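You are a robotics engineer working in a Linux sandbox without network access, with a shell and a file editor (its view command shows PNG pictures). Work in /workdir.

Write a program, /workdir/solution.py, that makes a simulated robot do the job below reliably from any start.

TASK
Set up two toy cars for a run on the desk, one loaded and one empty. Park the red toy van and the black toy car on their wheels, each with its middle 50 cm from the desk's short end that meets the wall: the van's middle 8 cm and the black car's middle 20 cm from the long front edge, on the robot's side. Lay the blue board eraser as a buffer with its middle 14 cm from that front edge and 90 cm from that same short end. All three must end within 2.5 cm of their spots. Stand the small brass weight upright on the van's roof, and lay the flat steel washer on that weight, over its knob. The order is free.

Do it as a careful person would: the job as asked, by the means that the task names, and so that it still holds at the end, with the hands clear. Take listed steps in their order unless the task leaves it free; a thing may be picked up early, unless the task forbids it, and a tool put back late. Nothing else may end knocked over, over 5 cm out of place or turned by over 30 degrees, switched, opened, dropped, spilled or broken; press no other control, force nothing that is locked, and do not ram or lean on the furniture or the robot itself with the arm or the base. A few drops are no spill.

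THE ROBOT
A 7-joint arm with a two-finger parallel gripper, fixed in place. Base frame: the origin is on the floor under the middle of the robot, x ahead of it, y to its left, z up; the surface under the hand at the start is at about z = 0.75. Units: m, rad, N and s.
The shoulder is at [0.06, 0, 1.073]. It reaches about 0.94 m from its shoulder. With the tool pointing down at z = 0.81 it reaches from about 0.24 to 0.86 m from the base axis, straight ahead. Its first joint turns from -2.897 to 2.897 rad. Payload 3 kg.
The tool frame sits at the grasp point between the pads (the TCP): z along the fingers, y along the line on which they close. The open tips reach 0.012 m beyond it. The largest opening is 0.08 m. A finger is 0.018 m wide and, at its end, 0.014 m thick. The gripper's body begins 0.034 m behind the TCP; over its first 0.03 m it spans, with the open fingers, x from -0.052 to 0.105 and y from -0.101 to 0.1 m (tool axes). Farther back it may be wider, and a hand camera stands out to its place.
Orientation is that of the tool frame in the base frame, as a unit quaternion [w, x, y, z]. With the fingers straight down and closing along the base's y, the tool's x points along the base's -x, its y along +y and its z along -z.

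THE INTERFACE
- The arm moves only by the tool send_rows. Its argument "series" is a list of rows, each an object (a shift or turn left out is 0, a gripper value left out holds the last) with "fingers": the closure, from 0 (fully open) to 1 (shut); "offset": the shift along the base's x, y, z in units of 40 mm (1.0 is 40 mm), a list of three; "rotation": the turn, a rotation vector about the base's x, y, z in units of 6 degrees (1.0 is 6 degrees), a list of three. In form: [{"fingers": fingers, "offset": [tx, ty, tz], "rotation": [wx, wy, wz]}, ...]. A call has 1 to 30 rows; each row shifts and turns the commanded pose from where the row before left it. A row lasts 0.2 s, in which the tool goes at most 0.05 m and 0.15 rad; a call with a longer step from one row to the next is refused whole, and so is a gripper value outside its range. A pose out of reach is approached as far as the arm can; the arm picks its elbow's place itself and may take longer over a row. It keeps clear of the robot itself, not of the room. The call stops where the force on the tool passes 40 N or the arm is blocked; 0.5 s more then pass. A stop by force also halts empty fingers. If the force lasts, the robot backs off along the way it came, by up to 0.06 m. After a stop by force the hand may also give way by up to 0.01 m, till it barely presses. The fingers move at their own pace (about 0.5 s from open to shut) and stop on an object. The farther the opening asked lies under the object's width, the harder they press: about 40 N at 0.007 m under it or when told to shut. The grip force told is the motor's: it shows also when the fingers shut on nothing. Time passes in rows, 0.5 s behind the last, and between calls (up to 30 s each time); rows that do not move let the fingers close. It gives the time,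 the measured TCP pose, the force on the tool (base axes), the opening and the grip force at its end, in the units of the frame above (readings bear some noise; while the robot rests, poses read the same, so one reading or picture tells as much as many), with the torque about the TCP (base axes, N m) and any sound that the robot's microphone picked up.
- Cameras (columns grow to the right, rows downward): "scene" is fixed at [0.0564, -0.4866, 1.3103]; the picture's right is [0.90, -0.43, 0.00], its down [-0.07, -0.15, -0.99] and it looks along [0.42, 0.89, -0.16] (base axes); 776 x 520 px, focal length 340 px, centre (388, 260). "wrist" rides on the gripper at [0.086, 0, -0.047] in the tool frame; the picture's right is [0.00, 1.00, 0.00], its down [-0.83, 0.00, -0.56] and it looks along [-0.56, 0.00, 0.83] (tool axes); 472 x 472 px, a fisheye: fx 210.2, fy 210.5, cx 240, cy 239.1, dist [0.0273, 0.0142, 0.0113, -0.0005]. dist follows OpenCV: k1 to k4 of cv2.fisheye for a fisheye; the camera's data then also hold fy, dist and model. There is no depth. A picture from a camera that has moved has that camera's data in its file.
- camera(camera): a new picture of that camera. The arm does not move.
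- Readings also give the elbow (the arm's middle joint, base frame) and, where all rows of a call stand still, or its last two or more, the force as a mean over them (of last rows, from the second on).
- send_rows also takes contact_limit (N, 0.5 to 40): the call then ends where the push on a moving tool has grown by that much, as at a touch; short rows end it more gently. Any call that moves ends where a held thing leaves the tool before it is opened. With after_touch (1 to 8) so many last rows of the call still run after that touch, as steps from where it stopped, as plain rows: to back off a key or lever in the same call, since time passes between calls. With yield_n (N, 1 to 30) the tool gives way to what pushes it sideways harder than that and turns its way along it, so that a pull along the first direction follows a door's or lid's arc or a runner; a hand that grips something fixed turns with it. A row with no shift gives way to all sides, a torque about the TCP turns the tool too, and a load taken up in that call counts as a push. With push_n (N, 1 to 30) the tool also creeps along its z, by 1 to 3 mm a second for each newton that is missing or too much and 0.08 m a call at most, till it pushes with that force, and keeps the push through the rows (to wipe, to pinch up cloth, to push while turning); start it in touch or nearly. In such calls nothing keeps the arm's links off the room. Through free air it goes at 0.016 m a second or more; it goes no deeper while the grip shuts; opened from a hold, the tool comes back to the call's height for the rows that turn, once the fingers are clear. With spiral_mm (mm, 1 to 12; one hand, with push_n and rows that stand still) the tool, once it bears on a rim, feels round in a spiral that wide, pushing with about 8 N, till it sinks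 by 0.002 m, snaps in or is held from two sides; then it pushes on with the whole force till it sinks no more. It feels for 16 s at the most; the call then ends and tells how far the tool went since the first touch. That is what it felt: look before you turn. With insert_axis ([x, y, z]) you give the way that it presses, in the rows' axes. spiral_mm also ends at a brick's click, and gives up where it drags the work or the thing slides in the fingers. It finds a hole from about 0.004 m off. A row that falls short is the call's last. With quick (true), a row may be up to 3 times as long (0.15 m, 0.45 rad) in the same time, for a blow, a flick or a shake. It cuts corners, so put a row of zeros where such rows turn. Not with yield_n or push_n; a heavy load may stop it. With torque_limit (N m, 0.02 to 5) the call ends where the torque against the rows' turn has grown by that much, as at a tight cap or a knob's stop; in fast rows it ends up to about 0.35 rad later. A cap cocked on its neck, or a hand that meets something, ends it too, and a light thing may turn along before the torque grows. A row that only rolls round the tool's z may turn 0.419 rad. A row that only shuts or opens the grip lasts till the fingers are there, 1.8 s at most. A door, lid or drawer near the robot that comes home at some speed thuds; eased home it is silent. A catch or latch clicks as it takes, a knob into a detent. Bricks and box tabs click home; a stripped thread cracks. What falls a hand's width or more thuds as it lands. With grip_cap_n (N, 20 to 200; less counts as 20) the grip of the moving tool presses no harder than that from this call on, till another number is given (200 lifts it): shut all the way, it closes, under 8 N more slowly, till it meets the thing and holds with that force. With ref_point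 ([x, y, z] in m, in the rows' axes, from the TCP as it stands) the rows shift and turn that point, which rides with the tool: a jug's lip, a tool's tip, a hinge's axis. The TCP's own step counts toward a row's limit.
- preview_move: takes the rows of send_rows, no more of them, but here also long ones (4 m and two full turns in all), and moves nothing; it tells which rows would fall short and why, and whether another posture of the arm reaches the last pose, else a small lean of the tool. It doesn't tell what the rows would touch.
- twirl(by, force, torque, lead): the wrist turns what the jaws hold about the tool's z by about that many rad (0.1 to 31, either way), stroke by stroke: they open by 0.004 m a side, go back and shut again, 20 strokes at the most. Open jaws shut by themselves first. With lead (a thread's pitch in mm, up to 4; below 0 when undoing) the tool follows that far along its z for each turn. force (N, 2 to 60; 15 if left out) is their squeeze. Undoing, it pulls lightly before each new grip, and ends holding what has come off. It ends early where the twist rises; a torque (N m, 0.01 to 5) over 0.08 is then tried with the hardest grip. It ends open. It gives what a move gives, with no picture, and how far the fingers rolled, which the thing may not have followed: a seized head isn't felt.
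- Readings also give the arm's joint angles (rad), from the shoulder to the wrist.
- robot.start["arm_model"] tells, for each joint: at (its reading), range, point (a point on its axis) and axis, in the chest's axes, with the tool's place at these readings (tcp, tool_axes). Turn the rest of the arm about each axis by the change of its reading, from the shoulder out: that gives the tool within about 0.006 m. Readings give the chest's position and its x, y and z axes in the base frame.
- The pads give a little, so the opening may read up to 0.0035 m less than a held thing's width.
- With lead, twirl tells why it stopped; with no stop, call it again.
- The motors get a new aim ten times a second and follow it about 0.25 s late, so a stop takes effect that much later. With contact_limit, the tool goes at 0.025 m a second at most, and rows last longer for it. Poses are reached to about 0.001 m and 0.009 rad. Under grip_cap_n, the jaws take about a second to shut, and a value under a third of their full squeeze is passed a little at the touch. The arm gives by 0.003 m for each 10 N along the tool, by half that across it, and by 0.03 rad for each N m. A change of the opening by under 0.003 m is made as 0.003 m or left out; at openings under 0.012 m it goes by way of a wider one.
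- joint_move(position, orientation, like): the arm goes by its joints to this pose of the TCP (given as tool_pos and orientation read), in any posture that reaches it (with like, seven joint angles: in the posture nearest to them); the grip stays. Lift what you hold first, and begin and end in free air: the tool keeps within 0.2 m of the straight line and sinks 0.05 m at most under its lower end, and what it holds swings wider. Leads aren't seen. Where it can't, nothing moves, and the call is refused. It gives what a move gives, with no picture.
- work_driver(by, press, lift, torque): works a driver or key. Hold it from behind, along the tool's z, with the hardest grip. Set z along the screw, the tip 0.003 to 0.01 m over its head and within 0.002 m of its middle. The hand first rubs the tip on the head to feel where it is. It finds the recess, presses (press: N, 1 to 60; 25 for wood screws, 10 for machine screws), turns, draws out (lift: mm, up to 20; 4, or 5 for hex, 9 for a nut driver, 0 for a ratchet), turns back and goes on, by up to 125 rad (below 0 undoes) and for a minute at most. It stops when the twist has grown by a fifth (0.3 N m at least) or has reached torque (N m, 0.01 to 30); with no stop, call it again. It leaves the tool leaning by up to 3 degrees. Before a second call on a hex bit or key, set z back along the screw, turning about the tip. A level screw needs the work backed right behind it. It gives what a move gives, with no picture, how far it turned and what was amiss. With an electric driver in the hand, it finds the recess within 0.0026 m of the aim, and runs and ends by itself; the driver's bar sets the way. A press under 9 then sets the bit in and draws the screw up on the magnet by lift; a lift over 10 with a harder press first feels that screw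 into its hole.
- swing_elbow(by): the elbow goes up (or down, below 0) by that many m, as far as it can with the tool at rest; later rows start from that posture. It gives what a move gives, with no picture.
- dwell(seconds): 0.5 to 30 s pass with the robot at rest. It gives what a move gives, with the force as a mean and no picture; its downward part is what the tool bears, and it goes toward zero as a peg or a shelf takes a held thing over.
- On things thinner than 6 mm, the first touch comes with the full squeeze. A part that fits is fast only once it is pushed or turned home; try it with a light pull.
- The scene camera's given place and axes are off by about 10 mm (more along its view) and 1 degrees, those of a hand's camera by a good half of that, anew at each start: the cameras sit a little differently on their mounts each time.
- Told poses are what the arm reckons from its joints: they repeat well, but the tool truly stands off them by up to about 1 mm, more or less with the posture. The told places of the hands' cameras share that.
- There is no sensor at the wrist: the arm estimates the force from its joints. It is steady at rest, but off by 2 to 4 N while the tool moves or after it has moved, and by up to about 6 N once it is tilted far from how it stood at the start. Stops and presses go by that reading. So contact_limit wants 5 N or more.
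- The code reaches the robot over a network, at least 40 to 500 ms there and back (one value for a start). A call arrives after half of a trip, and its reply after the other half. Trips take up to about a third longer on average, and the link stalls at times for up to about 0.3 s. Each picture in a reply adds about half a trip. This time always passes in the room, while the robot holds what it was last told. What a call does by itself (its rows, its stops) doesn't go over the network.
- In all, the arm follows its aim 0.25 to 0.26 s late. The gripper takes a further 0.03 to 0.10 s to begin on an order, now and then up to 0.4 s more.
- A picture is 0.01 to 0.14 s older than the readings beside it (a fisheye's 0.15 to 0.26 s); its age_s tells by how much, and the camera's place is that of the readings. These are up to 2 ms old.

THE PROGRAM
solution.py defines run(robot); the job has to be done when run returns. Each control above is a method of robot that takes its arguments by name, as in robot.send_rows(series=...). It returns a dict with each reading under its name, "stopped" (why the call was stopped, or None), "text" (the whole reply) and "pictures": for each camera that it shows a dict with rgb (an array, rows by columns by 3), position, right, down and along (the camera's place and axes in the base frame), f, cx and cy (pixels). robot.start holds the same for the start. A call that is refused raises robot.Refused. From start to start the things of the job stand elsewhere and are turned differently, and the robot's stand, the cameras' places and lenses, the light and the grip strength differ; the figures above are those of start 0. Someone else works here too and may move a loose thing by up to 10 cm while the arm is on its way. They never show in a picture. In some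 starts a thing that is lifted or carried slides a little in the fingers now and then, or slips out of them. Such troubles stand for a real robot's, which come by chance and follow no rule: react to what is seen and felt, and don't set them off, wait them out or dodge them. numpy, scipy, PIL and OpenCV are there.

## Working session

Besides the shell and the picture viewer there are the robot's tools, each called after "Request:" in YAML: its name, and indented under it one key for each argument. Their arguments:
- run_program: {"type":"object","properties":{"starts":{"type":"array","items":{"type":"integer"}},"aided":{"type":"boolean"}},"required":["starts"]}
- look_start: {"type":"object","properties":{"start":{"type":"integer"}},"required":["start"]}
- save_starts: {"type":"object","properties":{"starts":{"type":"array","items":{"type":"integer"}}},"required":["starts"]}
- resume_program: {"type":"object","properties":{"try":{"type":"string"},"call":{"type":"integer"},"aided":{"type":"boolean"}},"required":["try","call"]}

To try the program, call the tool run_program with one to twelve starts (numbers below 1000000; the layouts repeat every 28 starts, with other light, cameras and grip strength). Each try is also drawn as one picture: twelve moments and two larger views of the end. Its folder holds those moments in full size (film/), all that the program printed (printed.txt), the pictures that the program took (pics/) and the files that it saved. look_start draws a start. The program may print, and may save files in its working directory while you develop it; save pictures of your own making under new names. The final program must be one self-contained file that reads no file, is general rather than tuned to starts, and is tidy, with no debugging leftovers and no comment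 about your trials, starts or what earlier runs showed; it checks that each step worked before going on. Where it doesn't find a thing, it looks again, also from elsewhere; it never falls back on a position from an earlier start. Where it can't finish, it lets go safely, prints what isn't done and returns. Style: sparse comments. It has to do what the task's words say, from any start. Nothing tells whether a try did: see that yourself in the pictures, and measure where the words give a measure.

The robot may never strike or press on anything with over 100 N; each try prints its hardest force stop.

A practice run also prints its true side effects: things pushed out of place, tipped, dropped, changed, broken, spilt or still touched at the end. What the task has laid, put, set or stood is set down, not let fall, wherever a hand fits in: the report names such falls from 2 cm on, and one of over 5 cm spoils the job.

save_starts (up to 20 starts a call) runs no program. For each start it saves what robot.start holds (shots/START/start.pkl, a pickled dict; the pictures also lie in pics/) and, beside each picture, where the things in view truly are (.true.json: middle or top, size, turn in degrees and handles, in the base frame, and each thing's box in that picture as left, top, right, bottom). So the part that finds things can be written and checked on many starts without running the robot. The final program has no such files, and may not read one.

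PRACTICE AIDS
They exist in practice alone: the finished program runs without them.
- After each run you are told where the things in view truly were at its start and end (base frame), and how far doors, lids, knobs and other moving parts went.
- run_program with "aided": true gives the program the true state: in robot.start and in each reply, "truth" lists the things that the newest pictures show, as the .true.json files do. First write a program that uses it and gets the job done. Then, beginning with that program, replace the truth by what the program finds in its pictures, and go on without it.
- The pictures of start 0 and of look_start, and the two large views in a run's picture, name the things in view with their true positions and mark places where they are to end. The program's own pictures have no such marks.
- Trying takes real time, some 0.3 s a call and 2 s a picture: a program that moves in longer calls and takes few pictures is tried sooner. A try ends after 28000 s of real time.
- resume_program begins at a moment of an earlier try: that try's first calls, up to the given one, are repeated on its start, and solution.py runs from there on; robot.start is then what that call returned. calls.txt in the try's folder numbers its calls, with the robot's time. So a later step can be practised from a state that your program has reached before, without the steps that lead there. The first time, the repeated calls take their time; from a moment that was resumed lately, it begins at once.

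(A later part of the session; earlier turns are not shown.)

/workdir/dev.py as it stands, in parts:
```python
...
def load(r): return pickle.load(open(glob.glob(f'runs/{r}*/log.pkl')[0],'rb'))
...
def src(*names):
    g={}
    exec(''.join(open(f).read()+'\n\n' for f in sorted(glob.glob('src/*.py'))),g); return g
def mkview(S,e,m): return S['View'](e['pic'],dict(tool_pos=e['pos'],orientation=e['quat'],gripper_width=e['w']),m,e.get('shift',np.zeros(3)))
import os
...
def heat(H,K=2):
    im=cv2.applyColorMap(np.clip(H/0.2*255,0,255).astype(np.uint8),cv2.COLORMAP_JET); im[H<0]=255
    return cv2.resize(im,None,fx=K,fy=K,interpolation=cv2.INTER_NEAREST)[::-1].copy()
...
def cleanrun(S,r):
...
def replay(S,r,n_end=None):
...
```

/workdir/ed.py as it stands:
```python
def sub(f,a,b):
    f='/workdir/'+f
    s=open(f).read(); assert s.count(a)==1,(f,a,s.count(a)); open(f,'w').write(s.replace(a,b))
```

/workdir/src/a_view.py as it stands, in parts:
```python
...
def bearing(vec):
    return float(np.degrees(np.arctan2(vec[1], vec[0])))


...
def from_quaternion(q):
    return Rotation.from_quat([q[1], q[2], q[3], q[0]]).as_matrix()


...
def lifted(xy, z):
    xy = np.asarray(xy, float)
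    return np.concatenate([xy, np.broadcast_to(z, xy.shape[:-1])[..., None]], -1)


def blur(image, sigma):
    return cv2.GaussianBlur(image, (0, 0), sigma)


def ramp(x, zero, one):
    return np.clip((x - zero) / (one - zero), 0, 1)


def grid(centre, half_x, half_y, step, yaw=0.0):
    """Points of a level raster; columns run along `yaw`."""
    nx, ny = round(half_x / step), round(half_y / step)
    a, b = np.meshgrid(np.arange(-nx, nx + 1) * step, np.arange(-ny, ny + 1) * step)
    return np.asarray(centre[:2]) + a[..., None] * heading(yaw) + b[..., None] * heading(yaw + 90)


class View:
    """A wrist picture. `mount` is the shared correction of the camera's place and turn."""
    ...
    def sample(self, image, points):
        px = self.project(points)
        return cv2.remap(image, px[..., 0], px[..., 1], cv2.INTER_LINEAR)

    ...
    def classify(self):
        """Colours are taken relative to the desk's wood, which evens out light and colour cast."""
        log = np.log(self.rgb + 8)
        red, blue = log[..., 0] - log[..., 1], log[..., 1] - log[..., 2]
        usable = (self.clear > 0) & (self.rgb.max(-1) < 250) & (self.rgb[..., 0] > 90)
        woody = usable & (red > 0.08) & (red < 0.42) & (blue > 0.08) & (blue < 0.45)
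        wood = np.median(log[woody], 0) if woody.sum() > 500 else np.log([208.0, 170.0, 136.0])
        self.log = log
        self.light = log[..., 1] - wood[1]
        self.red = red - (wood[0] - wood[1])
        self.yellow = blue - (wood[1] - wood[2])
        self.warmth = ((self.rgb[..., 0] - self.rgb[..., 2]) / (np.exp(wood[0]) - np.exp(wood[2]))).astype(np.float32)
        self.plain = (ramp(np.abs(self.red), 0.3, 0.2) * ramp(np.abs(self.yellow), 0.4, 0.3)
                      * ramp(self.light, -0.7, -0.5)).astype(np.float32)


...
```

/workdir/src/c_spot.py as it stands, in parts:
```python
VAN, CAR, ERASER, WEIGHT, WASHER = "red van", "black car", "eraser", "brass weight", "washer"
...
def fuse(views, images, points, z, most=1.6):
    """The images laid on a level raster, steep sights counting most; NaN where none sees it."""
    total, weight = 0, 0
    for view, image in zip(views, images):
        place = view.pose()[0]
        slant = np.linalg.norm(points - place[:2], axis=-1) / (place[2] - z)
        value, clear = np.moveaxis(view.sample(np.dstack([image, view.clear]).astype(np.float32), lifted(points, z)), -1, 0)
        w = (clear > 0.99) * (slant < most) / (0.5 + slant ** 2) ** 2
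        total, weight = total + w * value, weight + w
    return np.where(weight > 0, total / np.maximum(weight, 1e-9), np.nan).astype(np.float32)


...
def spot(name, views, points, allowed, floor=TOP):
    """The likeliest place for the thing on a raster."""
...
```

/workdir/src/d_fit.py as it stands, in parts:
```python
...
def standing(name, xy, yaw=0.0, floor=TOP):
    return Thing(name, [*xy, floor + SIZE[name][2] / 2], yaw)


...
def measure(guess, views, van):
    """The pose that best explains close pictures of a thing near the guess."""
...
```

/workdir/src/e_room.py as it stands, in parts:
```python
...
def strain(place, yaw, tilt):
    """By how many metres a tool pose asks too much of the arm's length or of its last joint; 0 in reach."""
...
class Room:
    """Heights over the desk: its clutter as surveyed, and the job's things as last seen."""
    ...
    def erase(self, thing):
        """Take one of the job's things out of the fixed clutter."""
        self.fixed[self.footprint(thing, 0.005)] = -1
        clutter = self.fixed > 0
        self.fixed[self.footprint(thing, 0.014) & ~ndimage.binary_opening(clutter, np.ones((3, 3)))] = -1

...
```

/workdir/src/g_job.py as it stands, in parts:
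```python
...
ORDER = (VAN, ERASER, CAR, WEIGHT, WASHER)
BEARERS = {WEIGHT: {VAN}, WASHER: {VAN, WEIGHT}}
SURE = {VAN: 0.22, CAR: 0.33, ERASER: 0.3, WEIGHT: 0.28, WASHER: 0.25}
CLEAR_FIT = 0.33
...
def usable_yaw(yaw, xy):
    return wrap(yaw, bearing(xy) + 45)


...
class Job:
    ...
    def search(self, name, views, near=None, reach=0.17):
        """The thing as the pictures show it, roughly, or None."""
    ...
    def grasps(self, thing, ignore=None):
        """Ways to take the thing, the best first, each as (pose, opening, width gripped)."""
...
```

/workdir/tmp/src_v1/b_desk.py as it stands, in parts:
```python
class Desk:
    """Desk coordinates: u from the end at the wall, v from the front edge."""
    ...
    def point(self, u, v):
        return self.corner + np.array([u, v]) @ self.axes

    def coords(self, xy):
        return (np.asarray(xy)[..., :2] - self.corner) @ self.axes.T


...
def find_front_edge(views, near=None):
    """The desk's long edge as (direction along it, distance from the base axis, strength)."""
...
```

View /workdir/tmp/w.png

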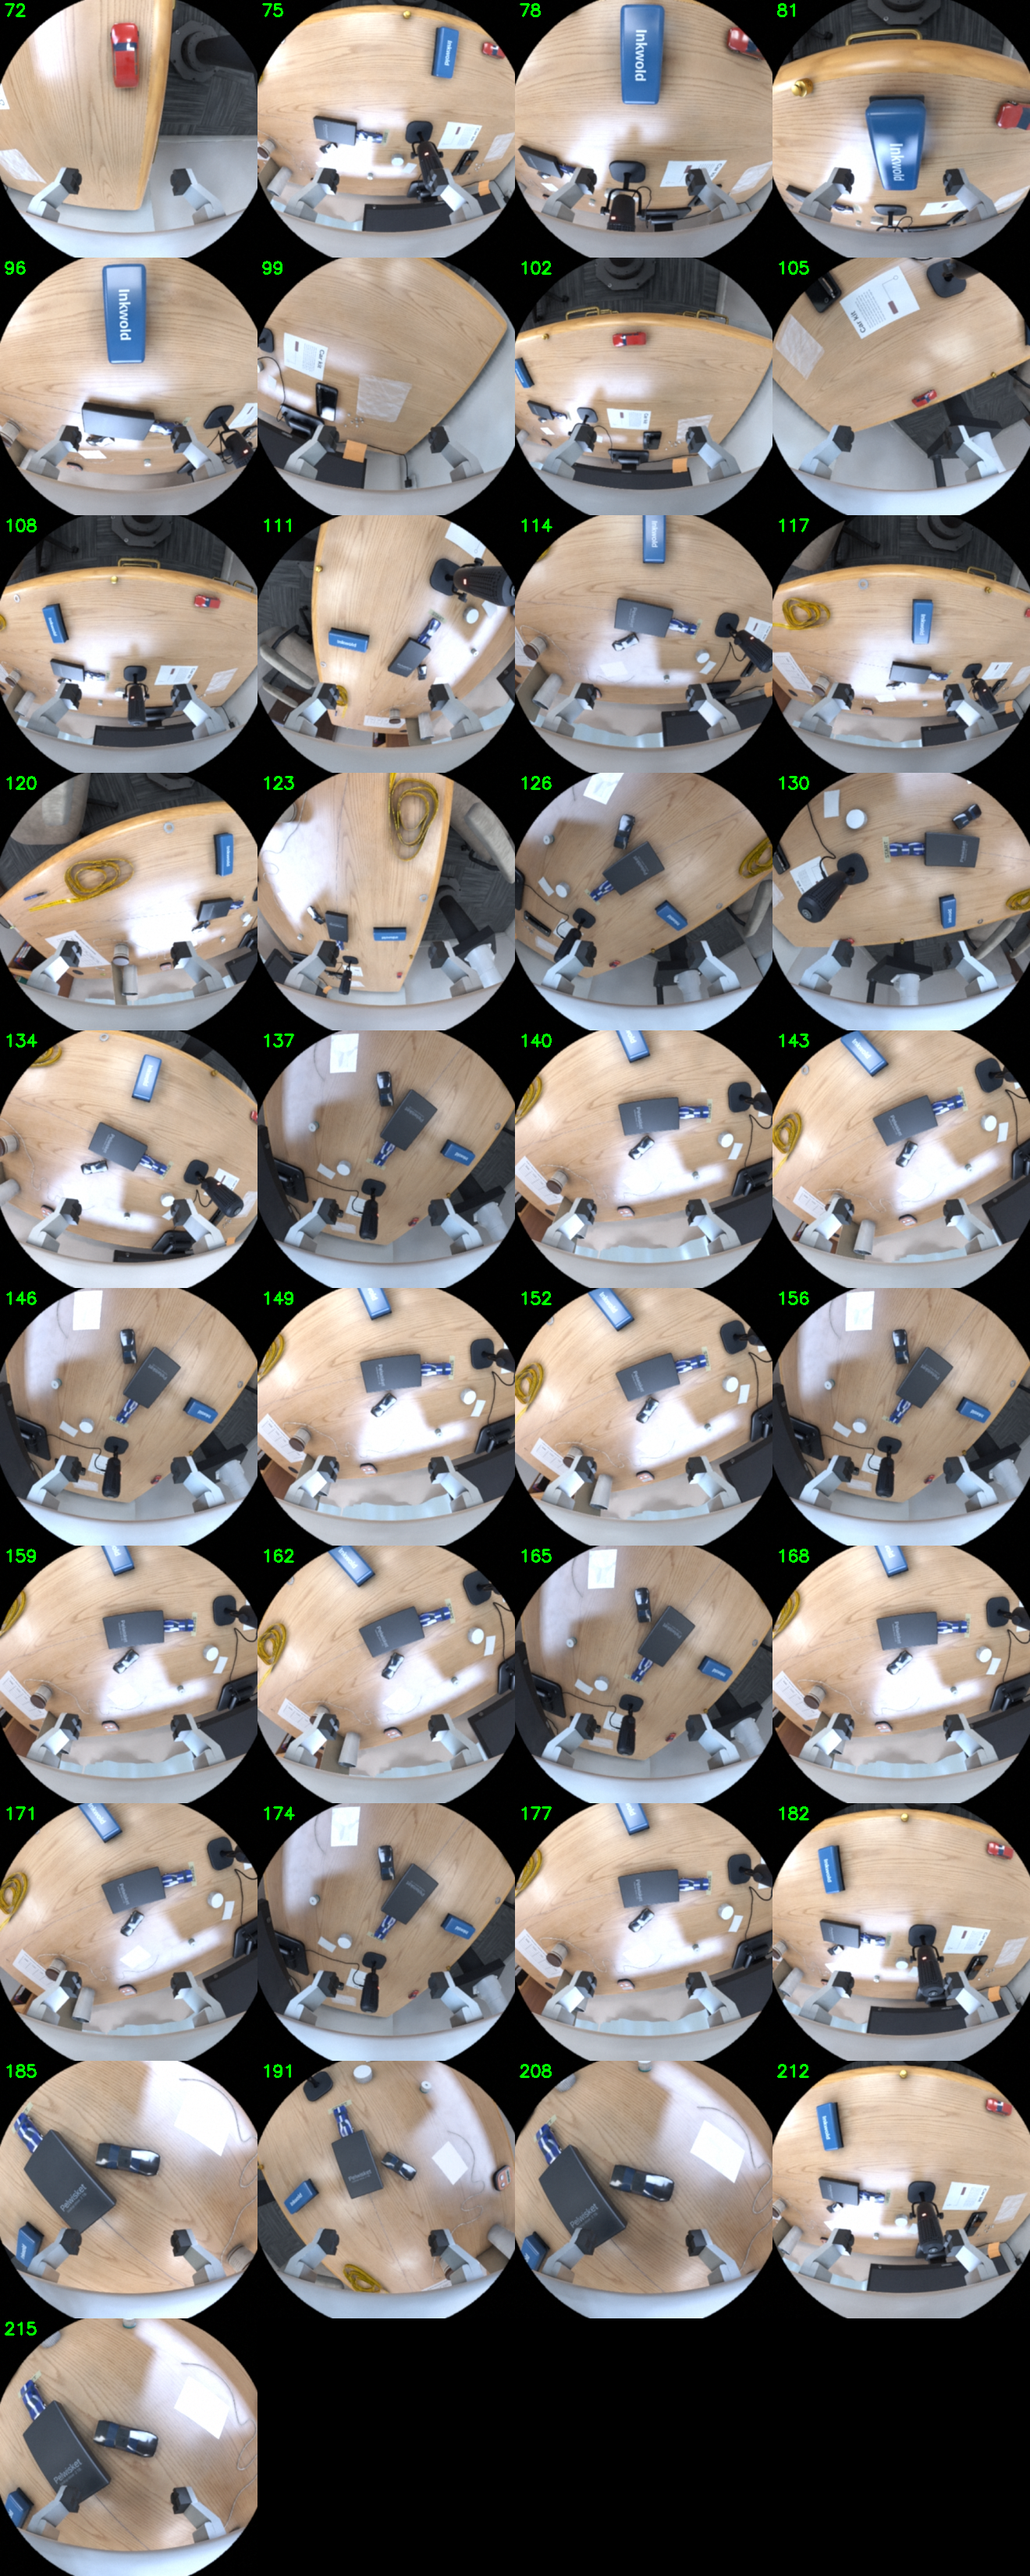

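```bash
cd /workdir && cat > tmp/v3.py <<'E'
import sys; sys.path.insert(0,'.')
from dev import *
S=src(); np.set_printoptions(precision=4); globals().update({k:v for k,v in S.items() if k[0]!='_' and k not in ('np','cv2')})
job=replay(S,'026_start16811')
print('coarse start', find_front_edge([job.mk(job.P[0])]), 'all', find_front_edge(job.seen))
print('fine', find_front_edge(job.seen,(-45,0.43)))
for c,p,r in job.P:
    if c in (134,143,152,185,191,208):
        A=from_quaternion(r['orientation']); pl=r['tool_pos']; y=bearing(A[:,1])-90; t=np.degrees(np.arcsin(A[2,0])); print(c,pl,round(y),round(t), strain(pl,usable_yaw(y,pl),t))
car=standing(CAR,[0.827,0.353],-17); job.things[CAR]=car
print([(g[0],g[1]) for g in job.grasps(car)[:3]])
H=job.room.fixed.copy(); job.room.erase(car)
print([(g[0],g[1]) for g in job.grasps(car)[:3]])
cv2.imwrite('tmp/w.png',np.vstack([heat(H,3)[150:],heat(job.room.fixed,3)[150:]]))
E
python tmp/v3.py; sed -n '183,210p' runs/026_start16811/calls.txt | tr '\n' ';'
```

```text
coarse start (-39.0, np.float64(0.41400000000000003), 0.5419253043525306) all (-45.0, np.float64(0.45), 1.1113548832040423)
fine (-45.15, np.float64(0.45), 0.6984343114814607)
134 [0.7218 0.3553 0.9728] 62 14 0.002034306692374477
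143 [0.7735 0.3303 0.9712] 11 3 0.005681588443148589
152 [0.7733 0.3329 0.973 ] 14 3 0.0048080480743234455
185 [0.8176 0.2888 0.8272] -96 20 0.0
191 [0.8148 0.2917 0.9279] -74 21 0.008858573859901742
208 [0.8251 0.304  0.8168] -92 30 0.0
[(array([  0.8303,   0.352 ,   0.7679, 163.    ,  30.    ]), 0.038), (array([  0.838 ,   0.3496,   0.7679, 163.    ,  30.    ]), 0.046), (array([  0.8317,   0.3516,   0.7674, 163.    ,  20.    ]), 0.038)]
[(array([  0.838 ,   0.3496,   0.7679, 163.    ,  30.    ]), 0.046), (array([  0.8456,   0.3473,   0.7679, 163.    ,  30.    ]), 0.046), (array([  0.838 ,   0.3496,   0.7679, 163.    ,  30.    ]), 0.038)]
183 350.7 s send_rows;184 353.1 s send_rows;185 353.2 s camera;186 356.4 s send_rows;187 358.2 s send_rows;188 359.1 s send_rows;189 360.0 s send_rows;190 360.8 s send_rows;191 360.9 s camera;192 363.4 s send_rows;193 364.4 s send_rows;194 365.2 s send_rows;195 366.0 s send_rows;196 366.9 s send_rows;197 367.7 s send_rows;198 368.8 s send_rows;199 369.7 s send_rows;200 370.5 s send_rows;201 371.3 s send_rows;202 372.2 s send_rows;203 373.4 s send_rows;204 375.0 s send_rows;205 376.9 s send_rows;206 377.8 s swing_elbow;207 379.9 s send_rows;208 380.0 s camera;209 383.0 s send_rows;210 388.3 s send_rows;
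```

View /workdir/tmp/w.png

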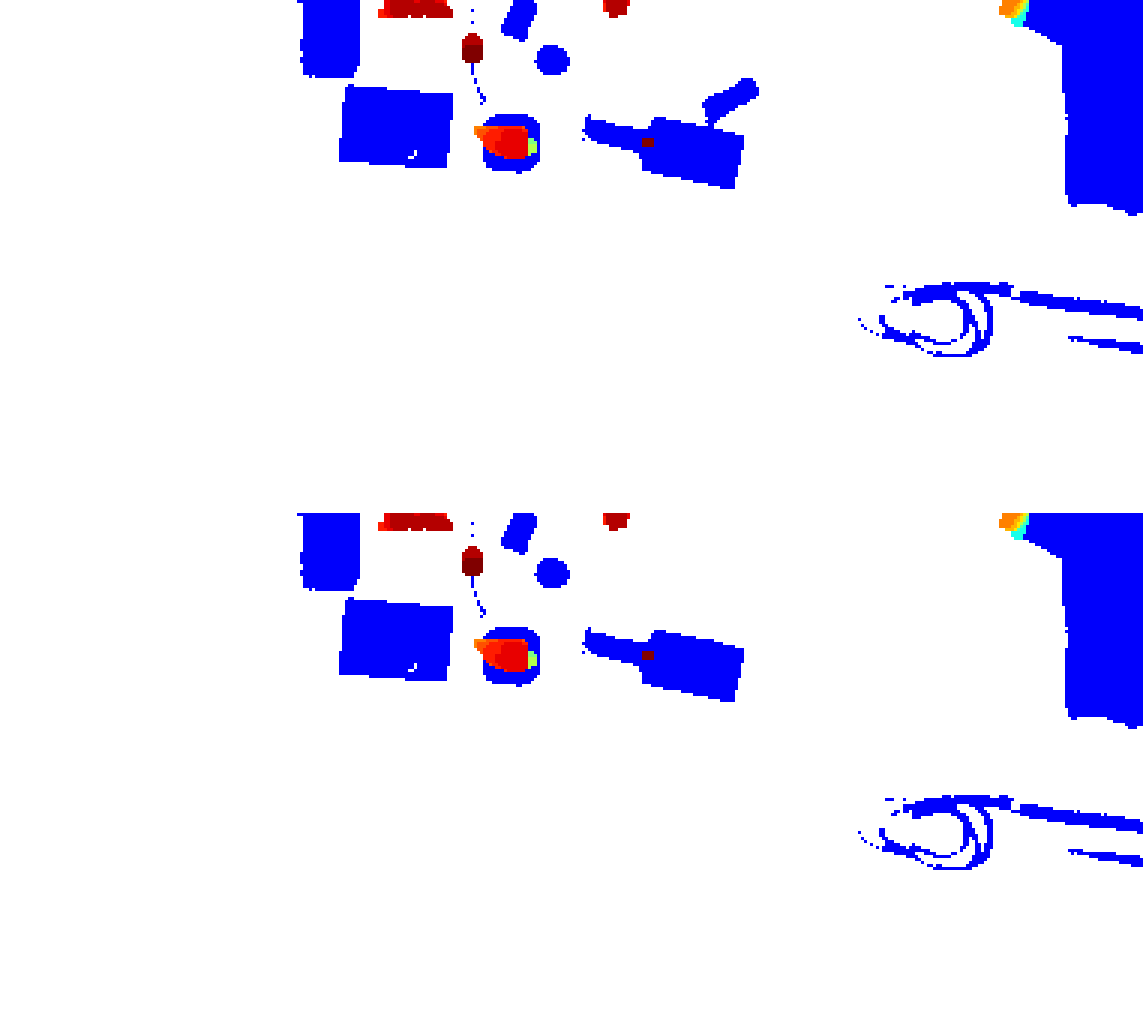

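```bash
cd /workdir && cat > tmp/v3.py <<'E'
import sys; sys.path.insert(0,'.')
from dev import *
S=src(); np.set_printoptions(precision=4); globals().update({k:v for k,v in S.items() if k[0]!='_' and k not in ('np','cv2')})
job=replay(S,'026_start16811'); V={e[0]:job.mk(e) for e in job.P}
f=lambda t: t and (t.place, round(t.yaw), round(t.score,2))
SURE[CAR]=0
job.things[VAN]=standing(VAN,[0.271,0.451],-42); job.things[ERASER]=standing(ERASER,[0.603,0.221],47)
print('first',f(job.search(CAR,job.seen)))
t=job.search(CAR,[V[c] for c in V if 99<=c<=130]); print('second',f(t))
def show(t): print('    ',f(t),[g[0] for g in job.grasps(t)[:1]])
show(t)
for look,pair in ((134,(137,140)),(143,(146,149)),(152,(156,159)),(162,(165,168)),(171,(174,177)),(185,None),(208,None),(215,None)):
    l=job.search(CAR,[V[look]],t.xy,0.06); print(look,'lead',f(l)); m=measure(l if l.score>0.33 else t,[V[look]],None); show(m)
    if pair: t=job.search(CAR,[V[c] for c in pair],t.xy); show(t)
    else: t=m
E
python tmp/v3.py; python - <<'E'
import json,glob
E
```

```text
first (array([0.5405, 0.7955, 0.76  ]), 39, 0.3)
second (array([0.8249, 0.3538, 0.76  ]), -21, 0.36)
     (array([0.8249, 0.3538, 0.76  ]), -21, 0.36) [array([  0.8295,   0.352 ,   0.7674, 159.15  ,  20.    ])]
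134 lead (array([0.8222, 0.348 , 0.76  ]), -21, 0.09)
     (array([0.8284, 0.3572, 0.76  ]), -18, np.float64(0.25)) [array([  0.8393,   0.3537,   0.7679, 162.0289,  30.    ])]
     (array([0.8249, 0.3538, 0.76  ]), -21, 0.43) [array([  0.8295,   0.352 ,   0.7674, 159.15  ,  20.    ])]
143 lead (array([0.8222, 0.348 , 0.76  ]), -21, 0.15)
     (array([0.8284, 0.3555, 0.76  ]), -15, np.float64(0.26)) [array([  0.8395,   0.3525,   0.7679, 164.8104,  30.    ])]
     (array([0.8263, 0.3552, 0.76  ]), -21, 0.41) [array([  0.837 ,   0.3511,   0.7679, 159.15  ,  30.    ])]
152 lead (array([0.8209, 0.3466, 0.76  ]), -21, 0.14)
     (array([0.8275, 0.3564, 0.76  ]), -17, np.float64(0.27)) [array([  0.8309,   0.3553,   0.7679, 162.7672,  30.    ])]
     (array([0.8249, 0.3538, 0.76  ]), -21, 0.43) [array([  0.8295,   0.352 ,   0.7674, 159.15  ,  20.    ])]
162 lead (array([0.8209, 0.3466, 0.76  ]), -21, 0.14)
     (array([0.8273, 0.3558, 0.76  ]), -17, np.float64(0.28)) [array([  0.8307,   0.3548,   0.7679, 162.9073,  30.    ])]
     (array([0.8249, 0.3538, 0.76  ]), -21, 0.43) [array([  0.8295,   0.352 ,   0.7674, 159.15  ,  20.    ])]
171 lead (array([0.8194, 0.3479, 0.76  ]), -28, 0.13)
     (array([0.8253, 0.3556, 0.76  ]), -17, np.float64(0.29)) [array([  0.8286,   0.3545,   0.7679, 162.5254,  30.    ])]
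     (array([0.8249, 0.3538, 0.76  ]), -21, 0.43) [array([  0.8295,   0.352 ,   0.7674, 159.15  ,  20.    ])]
185 lead (array([0.8263, 0.3552, 0.76  ]), -21, 0.49)
     (array([0.826, 0.355, 0.76 ]), -16, np.float64(0.54)) [array([  0.837 ,   0.3518,   0.7679, 163.5093,  30.    ])]
208 lead (array([0.8274, 0.3537, 0.76  ]), -21, 0.51)
     (array([0.827 , 0.3536, 0.76  ]), -16, np.float64(0.57)) [array([  0.838 ,   0.3503,   0.7679, 163.558 ,  30.    ])]
215 lead (array([0.8255, 0.355 , 0.76  ]), -21, 0.51)
     (array([0.8266, 0.3546, 0.76  ]), -16, np.float64(0.56)) [array([  0.83  ,   0.3536,   0.7679, 163.5515,  30.    ])]
```

```bash
cd /workdir && cat > tmp/prep.py <<'E'
import sys; sys.path.insert(0,'.')
from dev import *
S=src()
rs=[os.path.basename(d) for d in sorted(glob.glob('runs/01[3-7]*')+glob.glob('runs/02[156]*'))]
out={}
for r in rs[int(sys.argv[1])::2]:
    try: job=replay(S,r)
    except Exception as e: print(r,repr(e)); continue
    c0=S['find_front_edge']([job.mk(job.P[0])]); c1=S['find_front_edge'](job.seen)
    out[r]=dict(mount=job.mount,n=len(job.seen),desk=(job.desk.corner,job.desk.yaw),things={n:(t.place,t.yaw,t.score) for n,t in job.things.items()})
    print(r,len(job.seen),'c0 %.1f %.3f %.2f'%c0,'all %.1f %.3f %.2f'%c1,'fine %.2f'%job.desk.yaw,' '.join('%s %.2f'%(n[:3],t.score) for n,t in job.things.items()),flush=True)
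pickle.dump(out,open('tmp/prep%s.pkl'%sys.argv[1],'wb'))
E
export OMP_NUM_THREADS=1 OPENBLAS_NUM_THREADS=1; (python tmp/prep.py 0 > tmp/p0.txt & python tmp/prep.py 1 > tmp/p1.txt; wait); sort tmp/p0.txt tmp/p1.txt
```

```text
013_start0 13 c0 -45.0 0.394 0.81 all -45.0 0.402 1.08 fine -45.15 red 0.41 era 0.71 bla 0.50 bra 0.57 was 0.70
013_start4 13 c0 -45.0 0.398 1.22 all -45.0 0.402 1.18 fine -45.15 red 0.46 era 0.63 bla 0.46 bra 0.69 was 0.69
013_start5 13 c0 -45.0 0.402 1.15 all -45.0 0.398 1.13 fine -45.15 red 0.43 era 0.40 bla 0.38 bra 0.70 was 0.61
013_start7 13 c0 -45.0 0.350 1.03 all -45.0 0.350 1.08 fine -45.15 red 0.53 era 0.58 bla 0.47 bra 0.71 was 0.71
014_start12 13 c0 -45.0 0.442 0.68 all -45.0 0.450 1.17 fine -45.30 red 0.44 era 0.60 bla 0.41 bra 0.68 was 0.66
014_start13 13 c0 -45.0 0.346 0.77 all -45.0 0.350 1.12 fine -45.15 red 0.40 era 0.65 bla 0.50 bra 0.60 was 0.74
014_start14 13 c0 -45.0 0.402 1.21 all -45.0 0.402 1.20 fine -45.15 red 0.48 era 0.52 bla 0.51 bra 0.67 was 0.77
014_start15 13 c0 -46.5 0.350 0.75 all -45.0 0.354 1.13 fine -45.30 red 0.44 era 0.46 bla 0.38 bra 0.68 was 0.78
014_start8 13 c0 -45.0 0.398 1.15 all -45.0 0.402 1.14 fine -45.15 red 0.59 era 0.64 bla 0.51 bra 0.65 was 0.70
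014_start9 13 c0 -45.0 0.446 0.52 all -45.0 0.450 1.11 fine -45.30 red 0.57 era 0.56 bla 0.49 bra 0.69 was 0.66
015_start18 13 c0 -45.0 0.354 1.17 all -45.0 0.354 1.21 fine -45.00 red 0.42 era 0.66 bla 0.43 bra 0.73 was 0.68
015_start20 13 c0 -45.0 0.446 0.96 all -45.0 0.454 1.14 fine -45.15 red 0.55 era 0.62 bla 0.45 bra 0.70 was 0.61
015_start21 13 c0 -45.0 0.394 0.90 all -45.0 0.402 1.18 fine -45.15 red 0.51 era 0.58 bla 0.43 bra 0.63 was 0.46
015_start23 13 c0 -45.0 0.394 0.87 all -45.0 0.402 1.13 fine -45.15 red 0.53 era 0.61 bla 0.47 bra 0.68 was 0.73
015_start26 13 c0 -45.0 0.350 1.13 all -45.0 0.350 1.17 fine -45.15 red 0.46 era 0.58 bla 0.43 bra 0.66 was 0.71
015_start27 13 c0 -45.0 0.354 1.08 all -45.0 0.354 1.10 fine -45.15 red 0.55 era 0.46 bla 0.49 bra 0.70 was 0.64
016_start23 StopIteration()
017_start11 13 c0 -45.0 0.446 0.89 all -45.0 0.454 1.18 fine -45.15 red 0.55 era 0.71 bla 0.48 bra 0.59 was 0.74
017_start17 13 c0 -45.0 0.394 0.78 all -45.0 0.402 1.07 fine -45.15 red 0.45 era 0.62 bla 0.44 bra 0.67 was 0.72
017_start23 13 c0 -45.0 0.394 0.87 all -45.0 0.402 1.12 fine -45.15 red 0.53 era 0.61 bla 0.47 bra 0.69 was 0.80
021_start29 13 c0 -45.0 0.442 0.79 all -45.0 0.450 1.13 fine -45.15 red 0.52 era 0.64 bla 0.46 bra 0.67 was 0.58
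021_start47 13 c0 -45.0 0.394 0.85 all -45.0 0.402 1.11 fine -45.15 red 0.44 era 0.58 bla 0.45 bra 0.61 was 0.65
021_start50 13 c0 -45.0 0.394 0.76 all -45.0 0.402 1.15 fine -45.15 red 0.49 era 0.49 bla 0.37 bra 0.72 was 0.56
025_start30 13 c0 -45.0 0.402 1.14 all -45.0 0.402 1.14 fine -45.15 red 0.39 era 0.50 bla 0.37 bra 0.63 was 0.60
025_start31 13 c0 -46.5 0.346 0.74 all -45.0 0.350 1.12 fine -45.30 red 0.55 era 0.68 bla 0.48 bra 0.62 was 0.67
025_start34 13 c0 -45.0 0.402 1.16 all -45.0 0.402 1.18 fine -45.15 red 0.43 era 0.70 bla 0.40 bra 0.61 was 0.73
025_start38 13 c0 -45.0 0.450 1.12 all -45.0 0.450 1.09 fine -45.15 red 0.41 era 0.60 bla 0.49 bra 0.72 was 0.60
025_start44 13 c0 -46.5 0.438 0.71 all -45.0 0.450 1.16 fine -45.15 red 0.47 era 0.62 bla 0.44 bra 0.71 was 0.64
025_start52 13 c0 -45.0 0.394 0.86 all -45.0 0.402 1.19 fine -45.15 red 0.51 era 0.71 bla 0.41 bra 0.65 was 0.59
025_start53 13 c0 -45.0 0.350 1.12 all -45.0 0.350 1.11 fine -45.15 red 0.51 era 0.63 bla 0.44 bra 0.76 was 0.76
025_start56 13 c0 -45.0 0.394 0.82 all -45.0 0.402 1.09 fine -45.15 red 0.40 era 0.70 bla 0.50 bra 0.54 was 0.79
026_start11208 13 c0 -45.0 0.402 1.15 all -45.0 0.402 1.19 fine -45.15 red 0.54 era 0.67 bla 0.46 bra 0.66 was 0.65
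026_start14009 13 c0 -45.0 0.438 0.80 all -45.0 0.454 1.15 fine -45.15 red 0.50 era 0.56 bla 0.49 bra 0.71 was 0.63
026_start16811 13 c0 -39.0 0.414 0.54 all -45.0 0.450 1.11 fine -43.35 red 0.49 era 0.53 bra 0.50 was 0.51
026_start19612 13 c0 -45.0 0.446 0.92 all -45.0 0.450 1.16 fine -45.15 red 0.41 era 0.58 bla 0.37 bra 0.66 was 0.64
026_start22413 13 c0 -45.0 0.354 1.01 all -45.0 0.354 1.10 fine -45.15 red 0.43 era 0.64 bla 0.45 bra 0.58 was 0.72
026_start25214 13 c0 -45.0 0.398 0.90 all -45.0 0.402 1.18 fine -45.15 red 0.49 era 0.48 bla 0.51 bra 0.71 was 0.70
026_start2804 13 c0 -45.0 0.386 0.74 all -45.0 0.402 1.09 fine -45.15 red 0.47 era 0.62 bla 0.48 bra 0.73 was 0.68
026_start5605 13 c0 -45.0 0.394 0.51 all -45.0 0.402 1.16 fine -45.15 red 0.48 era 0.55 bla 0.47 bra 0.70 was 0.75
026_start8407 13 c0 -45.0 0.354 1.08 all -45.0 0.354 1.13 fine -45.15 red 0.50 era 0.62 bla 0.49 bra 0.71 was 0.78
```

```bash
cd /workdir && python - <<'P'
from ed import sub
sub('src/a_view.py','''        self.plain = (ramp(np.abs(self.red)''','''        self.glare = blur((ramp(self.light, 0.0, 0.15) * ramp(self.warmth, 0.7, 0.35)).astype(np.float32), 8)
        self.plain = (ramp(np.abs(self.red)''')
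sub('src/c_spot.py','''    """The images laid on a level raster, steep sights counting most; NaN where none sees it."""''','''    """The images laid on a level raster, steep sights without glare counting most; NaN where none sees it."""''')
sub('src/c_spot.py','''        value, clear = np.moveaxis(view.sample(np.dstack([image, view.clear]).astype(np.float32), lifted(points, z)), -1, 0)
        w = (clear > 0.99) * (slant < most) / (0.5 + slant ** 2) ** 2
''','''        layers = np.dstack([image, view.clear, view.glare]).astype(np.float32)
        value, clear, glare = np.moveaxis(view.sample(layers, lifted(points, z)), -1, 0)
        w = (clear > 0.99) * (slant < most) * ramp(glare, 1.02, 0.0) ** GP / (0.5 + slant ** 2) ** 2
''')
P
cat > tmp/ev.py <<'E'
import sys; sys.path.insert(0,'.')
from dev import *
S=src(); globals().update({k:v for k,v in S.items() if k[0]!='_' and k not in ('np','cv2')})
D={**pickle.load(open('tmp/prep0.pkl','rb')),**pickle.load(open('tmp/prep1.pkl','rb'))}
D['026_start16811']['things'][CAR]=(np.array([0.827,0.353,0.76]),-17,0)
res={}
for r in sorted(D)[int(sys.argv[1])::2]:
    d=D[r]; P=cleanrun(S,r); views=[View(e[1],e[2],d['mount'],np.zeros(3)) for e in P[1:1+d['n']]]; desk=Desk(*d['desk'])
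    points=grid(desk.point(0.75,0.26),0.75,0.3,0.002,desk.yaw); ok=(desk.coords(points)>0.005).all(-1)
    for n in ORDER:
        xy=d['things'][n][0][:2]; near=grid(xy,0.08,0.08,0.002,desk.yaw)
        for gp in (0,3):
            S['GP']=gp
            a=spot(n,views,near,np.linalg.norm(near-xy,axis=-1)<0.012); b=spot(n,views,points,ok&(np.linalg.norm(points-xy,axis=-1)>0.06))
            res[r,n,gp]=(a.score,b.score,*desk.coords(b.xy))
pickle.dump(res,open('tmp/ev%s.pkl'%sys.argv[1],'wb'))
E
cat > tmp/evs.py <<'E'
import pickle,numpy as np
R={**pickle.load(open('tmp/ev0.pkl','rb')),**pickle.load(open('tmp/ev1.pkl','rb'))}
for n in sorted({k[1] for k in R}):
    for gp in sorted({k[2] for k in R}):
        A=np.array([v for k,v in sorted(R.items()) if k[1:]==(n,gp)]); i=A[:,1].argmax()
        print('%-12s %s true low'%(n,gp),np.sort(A[:,0])[:4].round(2),'med %.2f'%np.median(A[:,0]),'false high',np.sort(A[:,1])[-3:].round(2),'at',A[i,2:].round(2),'margin',np.sort(A[:,0]-A[:,1])[:3].round(2))
E
export OMP_NUM_THREADS=1 OPENBLAS_NUM_THREADS=1; time (python tmp/ev.py 0 & python tmp/ev.py 1; wait); python tmp/evs.py
```

```text
black car    0 true low [0.27 0.36 0.37 0.37] med 0.46 false high [0.28 0.29 0.3 ] at [0.46 0.51] margin [-0.04  0.1   0.11]
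black car    3 true low [0.43 0.53 0.53 0.54] med 0.58 false high [0.32 0.32 0.33] at [0.49 0.3 ] margin [0.13 0.23 0.23]
brass weight 0 true low [0.5  0.54 0.57 0.58] med 0.68 false high [0.18 0.18 0.19] at [0.78 0.36] margin [0.38 0.39 0.4 ]
brass weight 3 true low [0.5  0.54 0.57 0.58] med 0.68 false high [0.19 0.19 0.2 ] at [0.78 0.36] margin [0.38 0.38 0.39]
eraser       0 true low [0.4  0.46 0.46 0.48] med 0.61 false high [0.11 0.11 0.12] at [0.6  0.11] margin [0.3  0.35 0.36]
eraser       3 true low [0.53 0.56 0.57 0.58] med 0.66 false high [0.08 0.09 0.09] at [0.58 0.09] margin [0.43 0.49 0.51]
red van      0 true low [0.4  0.4  0.41 0.41] med 0.47 false high [0.05 0.05 0.05] at [0.94 0.22] margin [0.36 0.37 0.37]
red van      3 true low [0.46 0.47 0.47 0.48] med 0.52 false high [0.06 0.06 0.07] at [0.93 0.24] margin [0.41 0.41 0.44]
washer       0 true low [0.46 0.51 0.56 0.57] med 0.68 false high [0.12 0.13 0.15] at [0.3  0.51] margin [0.4  0.45 0.45]
washer       3 true low [0.48 0.5  0.55 0.56] med 0.68 false high [0.12 0.13 0.15] at [0.3  0.51] margin [0.42 0.43 0.45]
real	3m16.991s
user	6m21.923s
sys	0m1.379s
```

```bash
cd /workdir && python - <<'P'
from ed import sub
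sub('src/c_spot.py','** GP /','** 3 /')
sub('src/g_job.py','CAR: 0.33, ERASER','CAR: 0.36, ERASER')
P
cat > tmp/cv.py <<'E'
import sys; sys.path.insert(0,'.')
from dev import *
S=src(); globals().update({k:v for k,v in S.items() if k[0]!='_' and k not in ('np','cv2')})
D={**pickle.load(open('tmp/prep0.pkl','rb')),**pickle.load(open('tmp/prep1.pkl','rb'))}
op=ndimage.binary_opening; keep=[]
def spy(a,s):
    r=op(a,s)
    if r.ndim==3: keep.append(r)
    return r
ndimage.binary_opening=spy
for r in sorted(D)[int(sys.argv[1])::2]:
    d=D[r]; P=cleanrun(S,r); views=[View(e[1],e[2],d['mount'],np.zeros(3)) for e in P[1:1+d['n']]]; desk=Desk(*d['desk'])
    room=Room(desk,views); lab,n=ndimage.label(keep[-1]); s=''
    for k in range(1,n+1):
        z,i,j=np.nonzero(lab==k); u,v=room.u[i,j].mean(),room.v[i,j].mean()
        if v<0.5 and u<1.45: s+=' (%.2f %.2f n%d z%d-%d)'%(u,v,len(z),z.min()+5,z.max()+5)
    print(r[4:],s,flush=True)
E
export OMP_NUM_THREADS=1 OPENBLAS_NUM_THREADS=1; (python tmp/cv.py 0 > tmp/p0.txt & python tmp/cv.py 1 > tmp/p1.txt; wait); cat tmp/p0.txt tmp/p1.txt | cut -c6-150
```

```text
0  (0.67 0.32 n1398 z5-17)
5  (0.67 0.32 n1556 z5-17) (0.62 0.47 n441 z14-20)
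12  (0.67 0.32 n1622 z5-17)
14  (0.67 0.32 n1452 z5-16) (0.66 0.46 n27 z10-12)
8  (0.67 0.32 n1289 z5-16) (0.68 0.45 n36 z11-13)
18  (0.67 0.32 n1625 z5-18) (0.69 0.28 n51 z16-19)
21  (0.67 0.32 n1483 z5-17) (0.47 0.47 n45 z14-16) (0.66 0.49 n27 z14-16)
26  (0.67 0.32 n1510 z5-17)
11  (0.67 0.32 n1321 z5-17) (0.68 0.45 n36 z11-13)
23  (0.67 0.32 n1671 z5-18) (0.66 0.46 n45 z10-12) (0.68 0.50 n27 z10-12)
47  (0.67 0.32 n1282 z5-16)
30  (0.67 0.32 n1484 z5-17) (0.67 0.50 n45 z9-11) (0.66 0.46 n45 z10-12) (0.46 0.49 n227 z13-17)
34  (0.67 0.32 n1238 z5-15) (0.62 0.48 n111 z14-17)
44  (0.67 0.32 n1651 z5-17) (0.68 0.45 n27 z11-13) (0.46 0.48 n96 z14-16) (0.62 0.47 n114 z14-17)
53  (0.67 0.32 n1364 z5-17) (0.66 0.46 n27 z10-12)
11208  (0.67 0.32 n1477 z5-18)
16811  (0.67 0.33 n1720 z5-17) (0.63 0.46 n421 z14-19) (0.86 0.33 n36 z18-20)
22413  (0.67 0.32 n1489 z5-17)
2804  (0.67 0.32 n1511 z5-17)
8407  (0.67 0.32 n1552 z5-17) (0.66 0.46 n66 z10-12) (0.68 0.46 n36 z11-13)
4  (0.67 0.32 n1549 z5-17)
7  (0.67 0.32 n1608 z5-17) (0.66 0.46 n36 z10-12) (0.47 0.49 n268 z13-17)
13  (0.67 0.32 n1583 z5-18)
15  (0.67 0.32 n1643 z5-17)
9  (0.67 0.32 n1575 z5-18) (0.69 0.50 n27 z10-12) (0.47 0.50 n36 z13-15)
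20  (0.67 0.32 n1639 z5-17) (0.47 0.49 n173 z10-17)
23  (0.67 0.32 n1645 z5-18) (0.66 0.46 n45 z10-12) (0.68 0.50 n27 z10-12)
27  (0.67 0.32 n1552 z5-17)
17  (0.67 0.32 n1569 z5-18) (0.68 0.50 n27 z10-12)
29  (0.67 0.32 n1570 z5-18)
50  (0.67 0.32 n1669 z5-17) (0.62 0.48 n105 z14-16) (0.66 0.48 n105 z14-16)
31  (0.67 0.32 n1549 z5-18) (0.69 0.50 n115 z10-13)
38  (0.67 0.32 n1553 z5-17)
52  (0.67 0.32 n1495 z5-17) (0.68 0.45 n36 z11-13)
56  (0.67 0.32 n1385 z5-17) (0.66 0.46 n27 z10-12) (0.68 0.45 n36 z11-13) (0.47 0.48 n93 z13-17) (0.61 0.48 n36 z15-17)
14009  (0.67 0.32 n1545 z5-17) (0.47 0.47 n45 z14-16)
19612  (0.67 0.32 n1543 z5-17)
25214  (0.67 0.32 n1552 z5-17)
5605  (0.67 0.32 n1545 z5-17)
```

```bash
cd /workdir && ls && wc -l src/*.py && cat mk.sh && cat src/0*.py | head -500
```

```text
dev.py
devhook.py
ed.py
exp_1.py
exp_base.py
exp_s.py
exp_t.py
good_021.py
good_025.py
mk.sh
pics
proto1.py
proto2.py
proto3.py
runs
shots
show.sh
solution.py
src
start0
t_a.py
t_b.py
t_c.py
t_cal.py
t_crop.py
t_cue.py
t_d.py
t_desk.py
t_e.py
t_e2.py
t_f.py
t_fit.py
t_fixed.py
t_fuse.py
t_h.py
t_hand.py
t_lens.py
t_order.py
t_ov.py
t_pad.py
t_pose.py
t_room.py
t_route.py
t_shape.py
t_spot.py
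t_stack.py
t_w.py
tmp
  206 src/a_view.py
   55 src/b_desk.py
   85 src/c_spot.py
  160 src/d_fit.py
  139 src/e_room.py
  109 src/f_arm.py
  523 src/g_job.py
 1277 total
#!/bin/bash
# mk.sh [dev]
python - "$@" <<'P'
import glob,sys
s='\n\n'.join(open(f).read() for f in sorted(glob.glob('/workdir/src/*.py')))
for a in sys.argv[1:]: s+=open('/workdir/'+('devhook.py' if a=='dev' else a)).read()
open('/workdir/solution.py','w').write(s); compile(s,'solution.py','exec'); print(len(s.splitlines()),'lines')
Pcat: 'src/0*.py': No such file or directory
```

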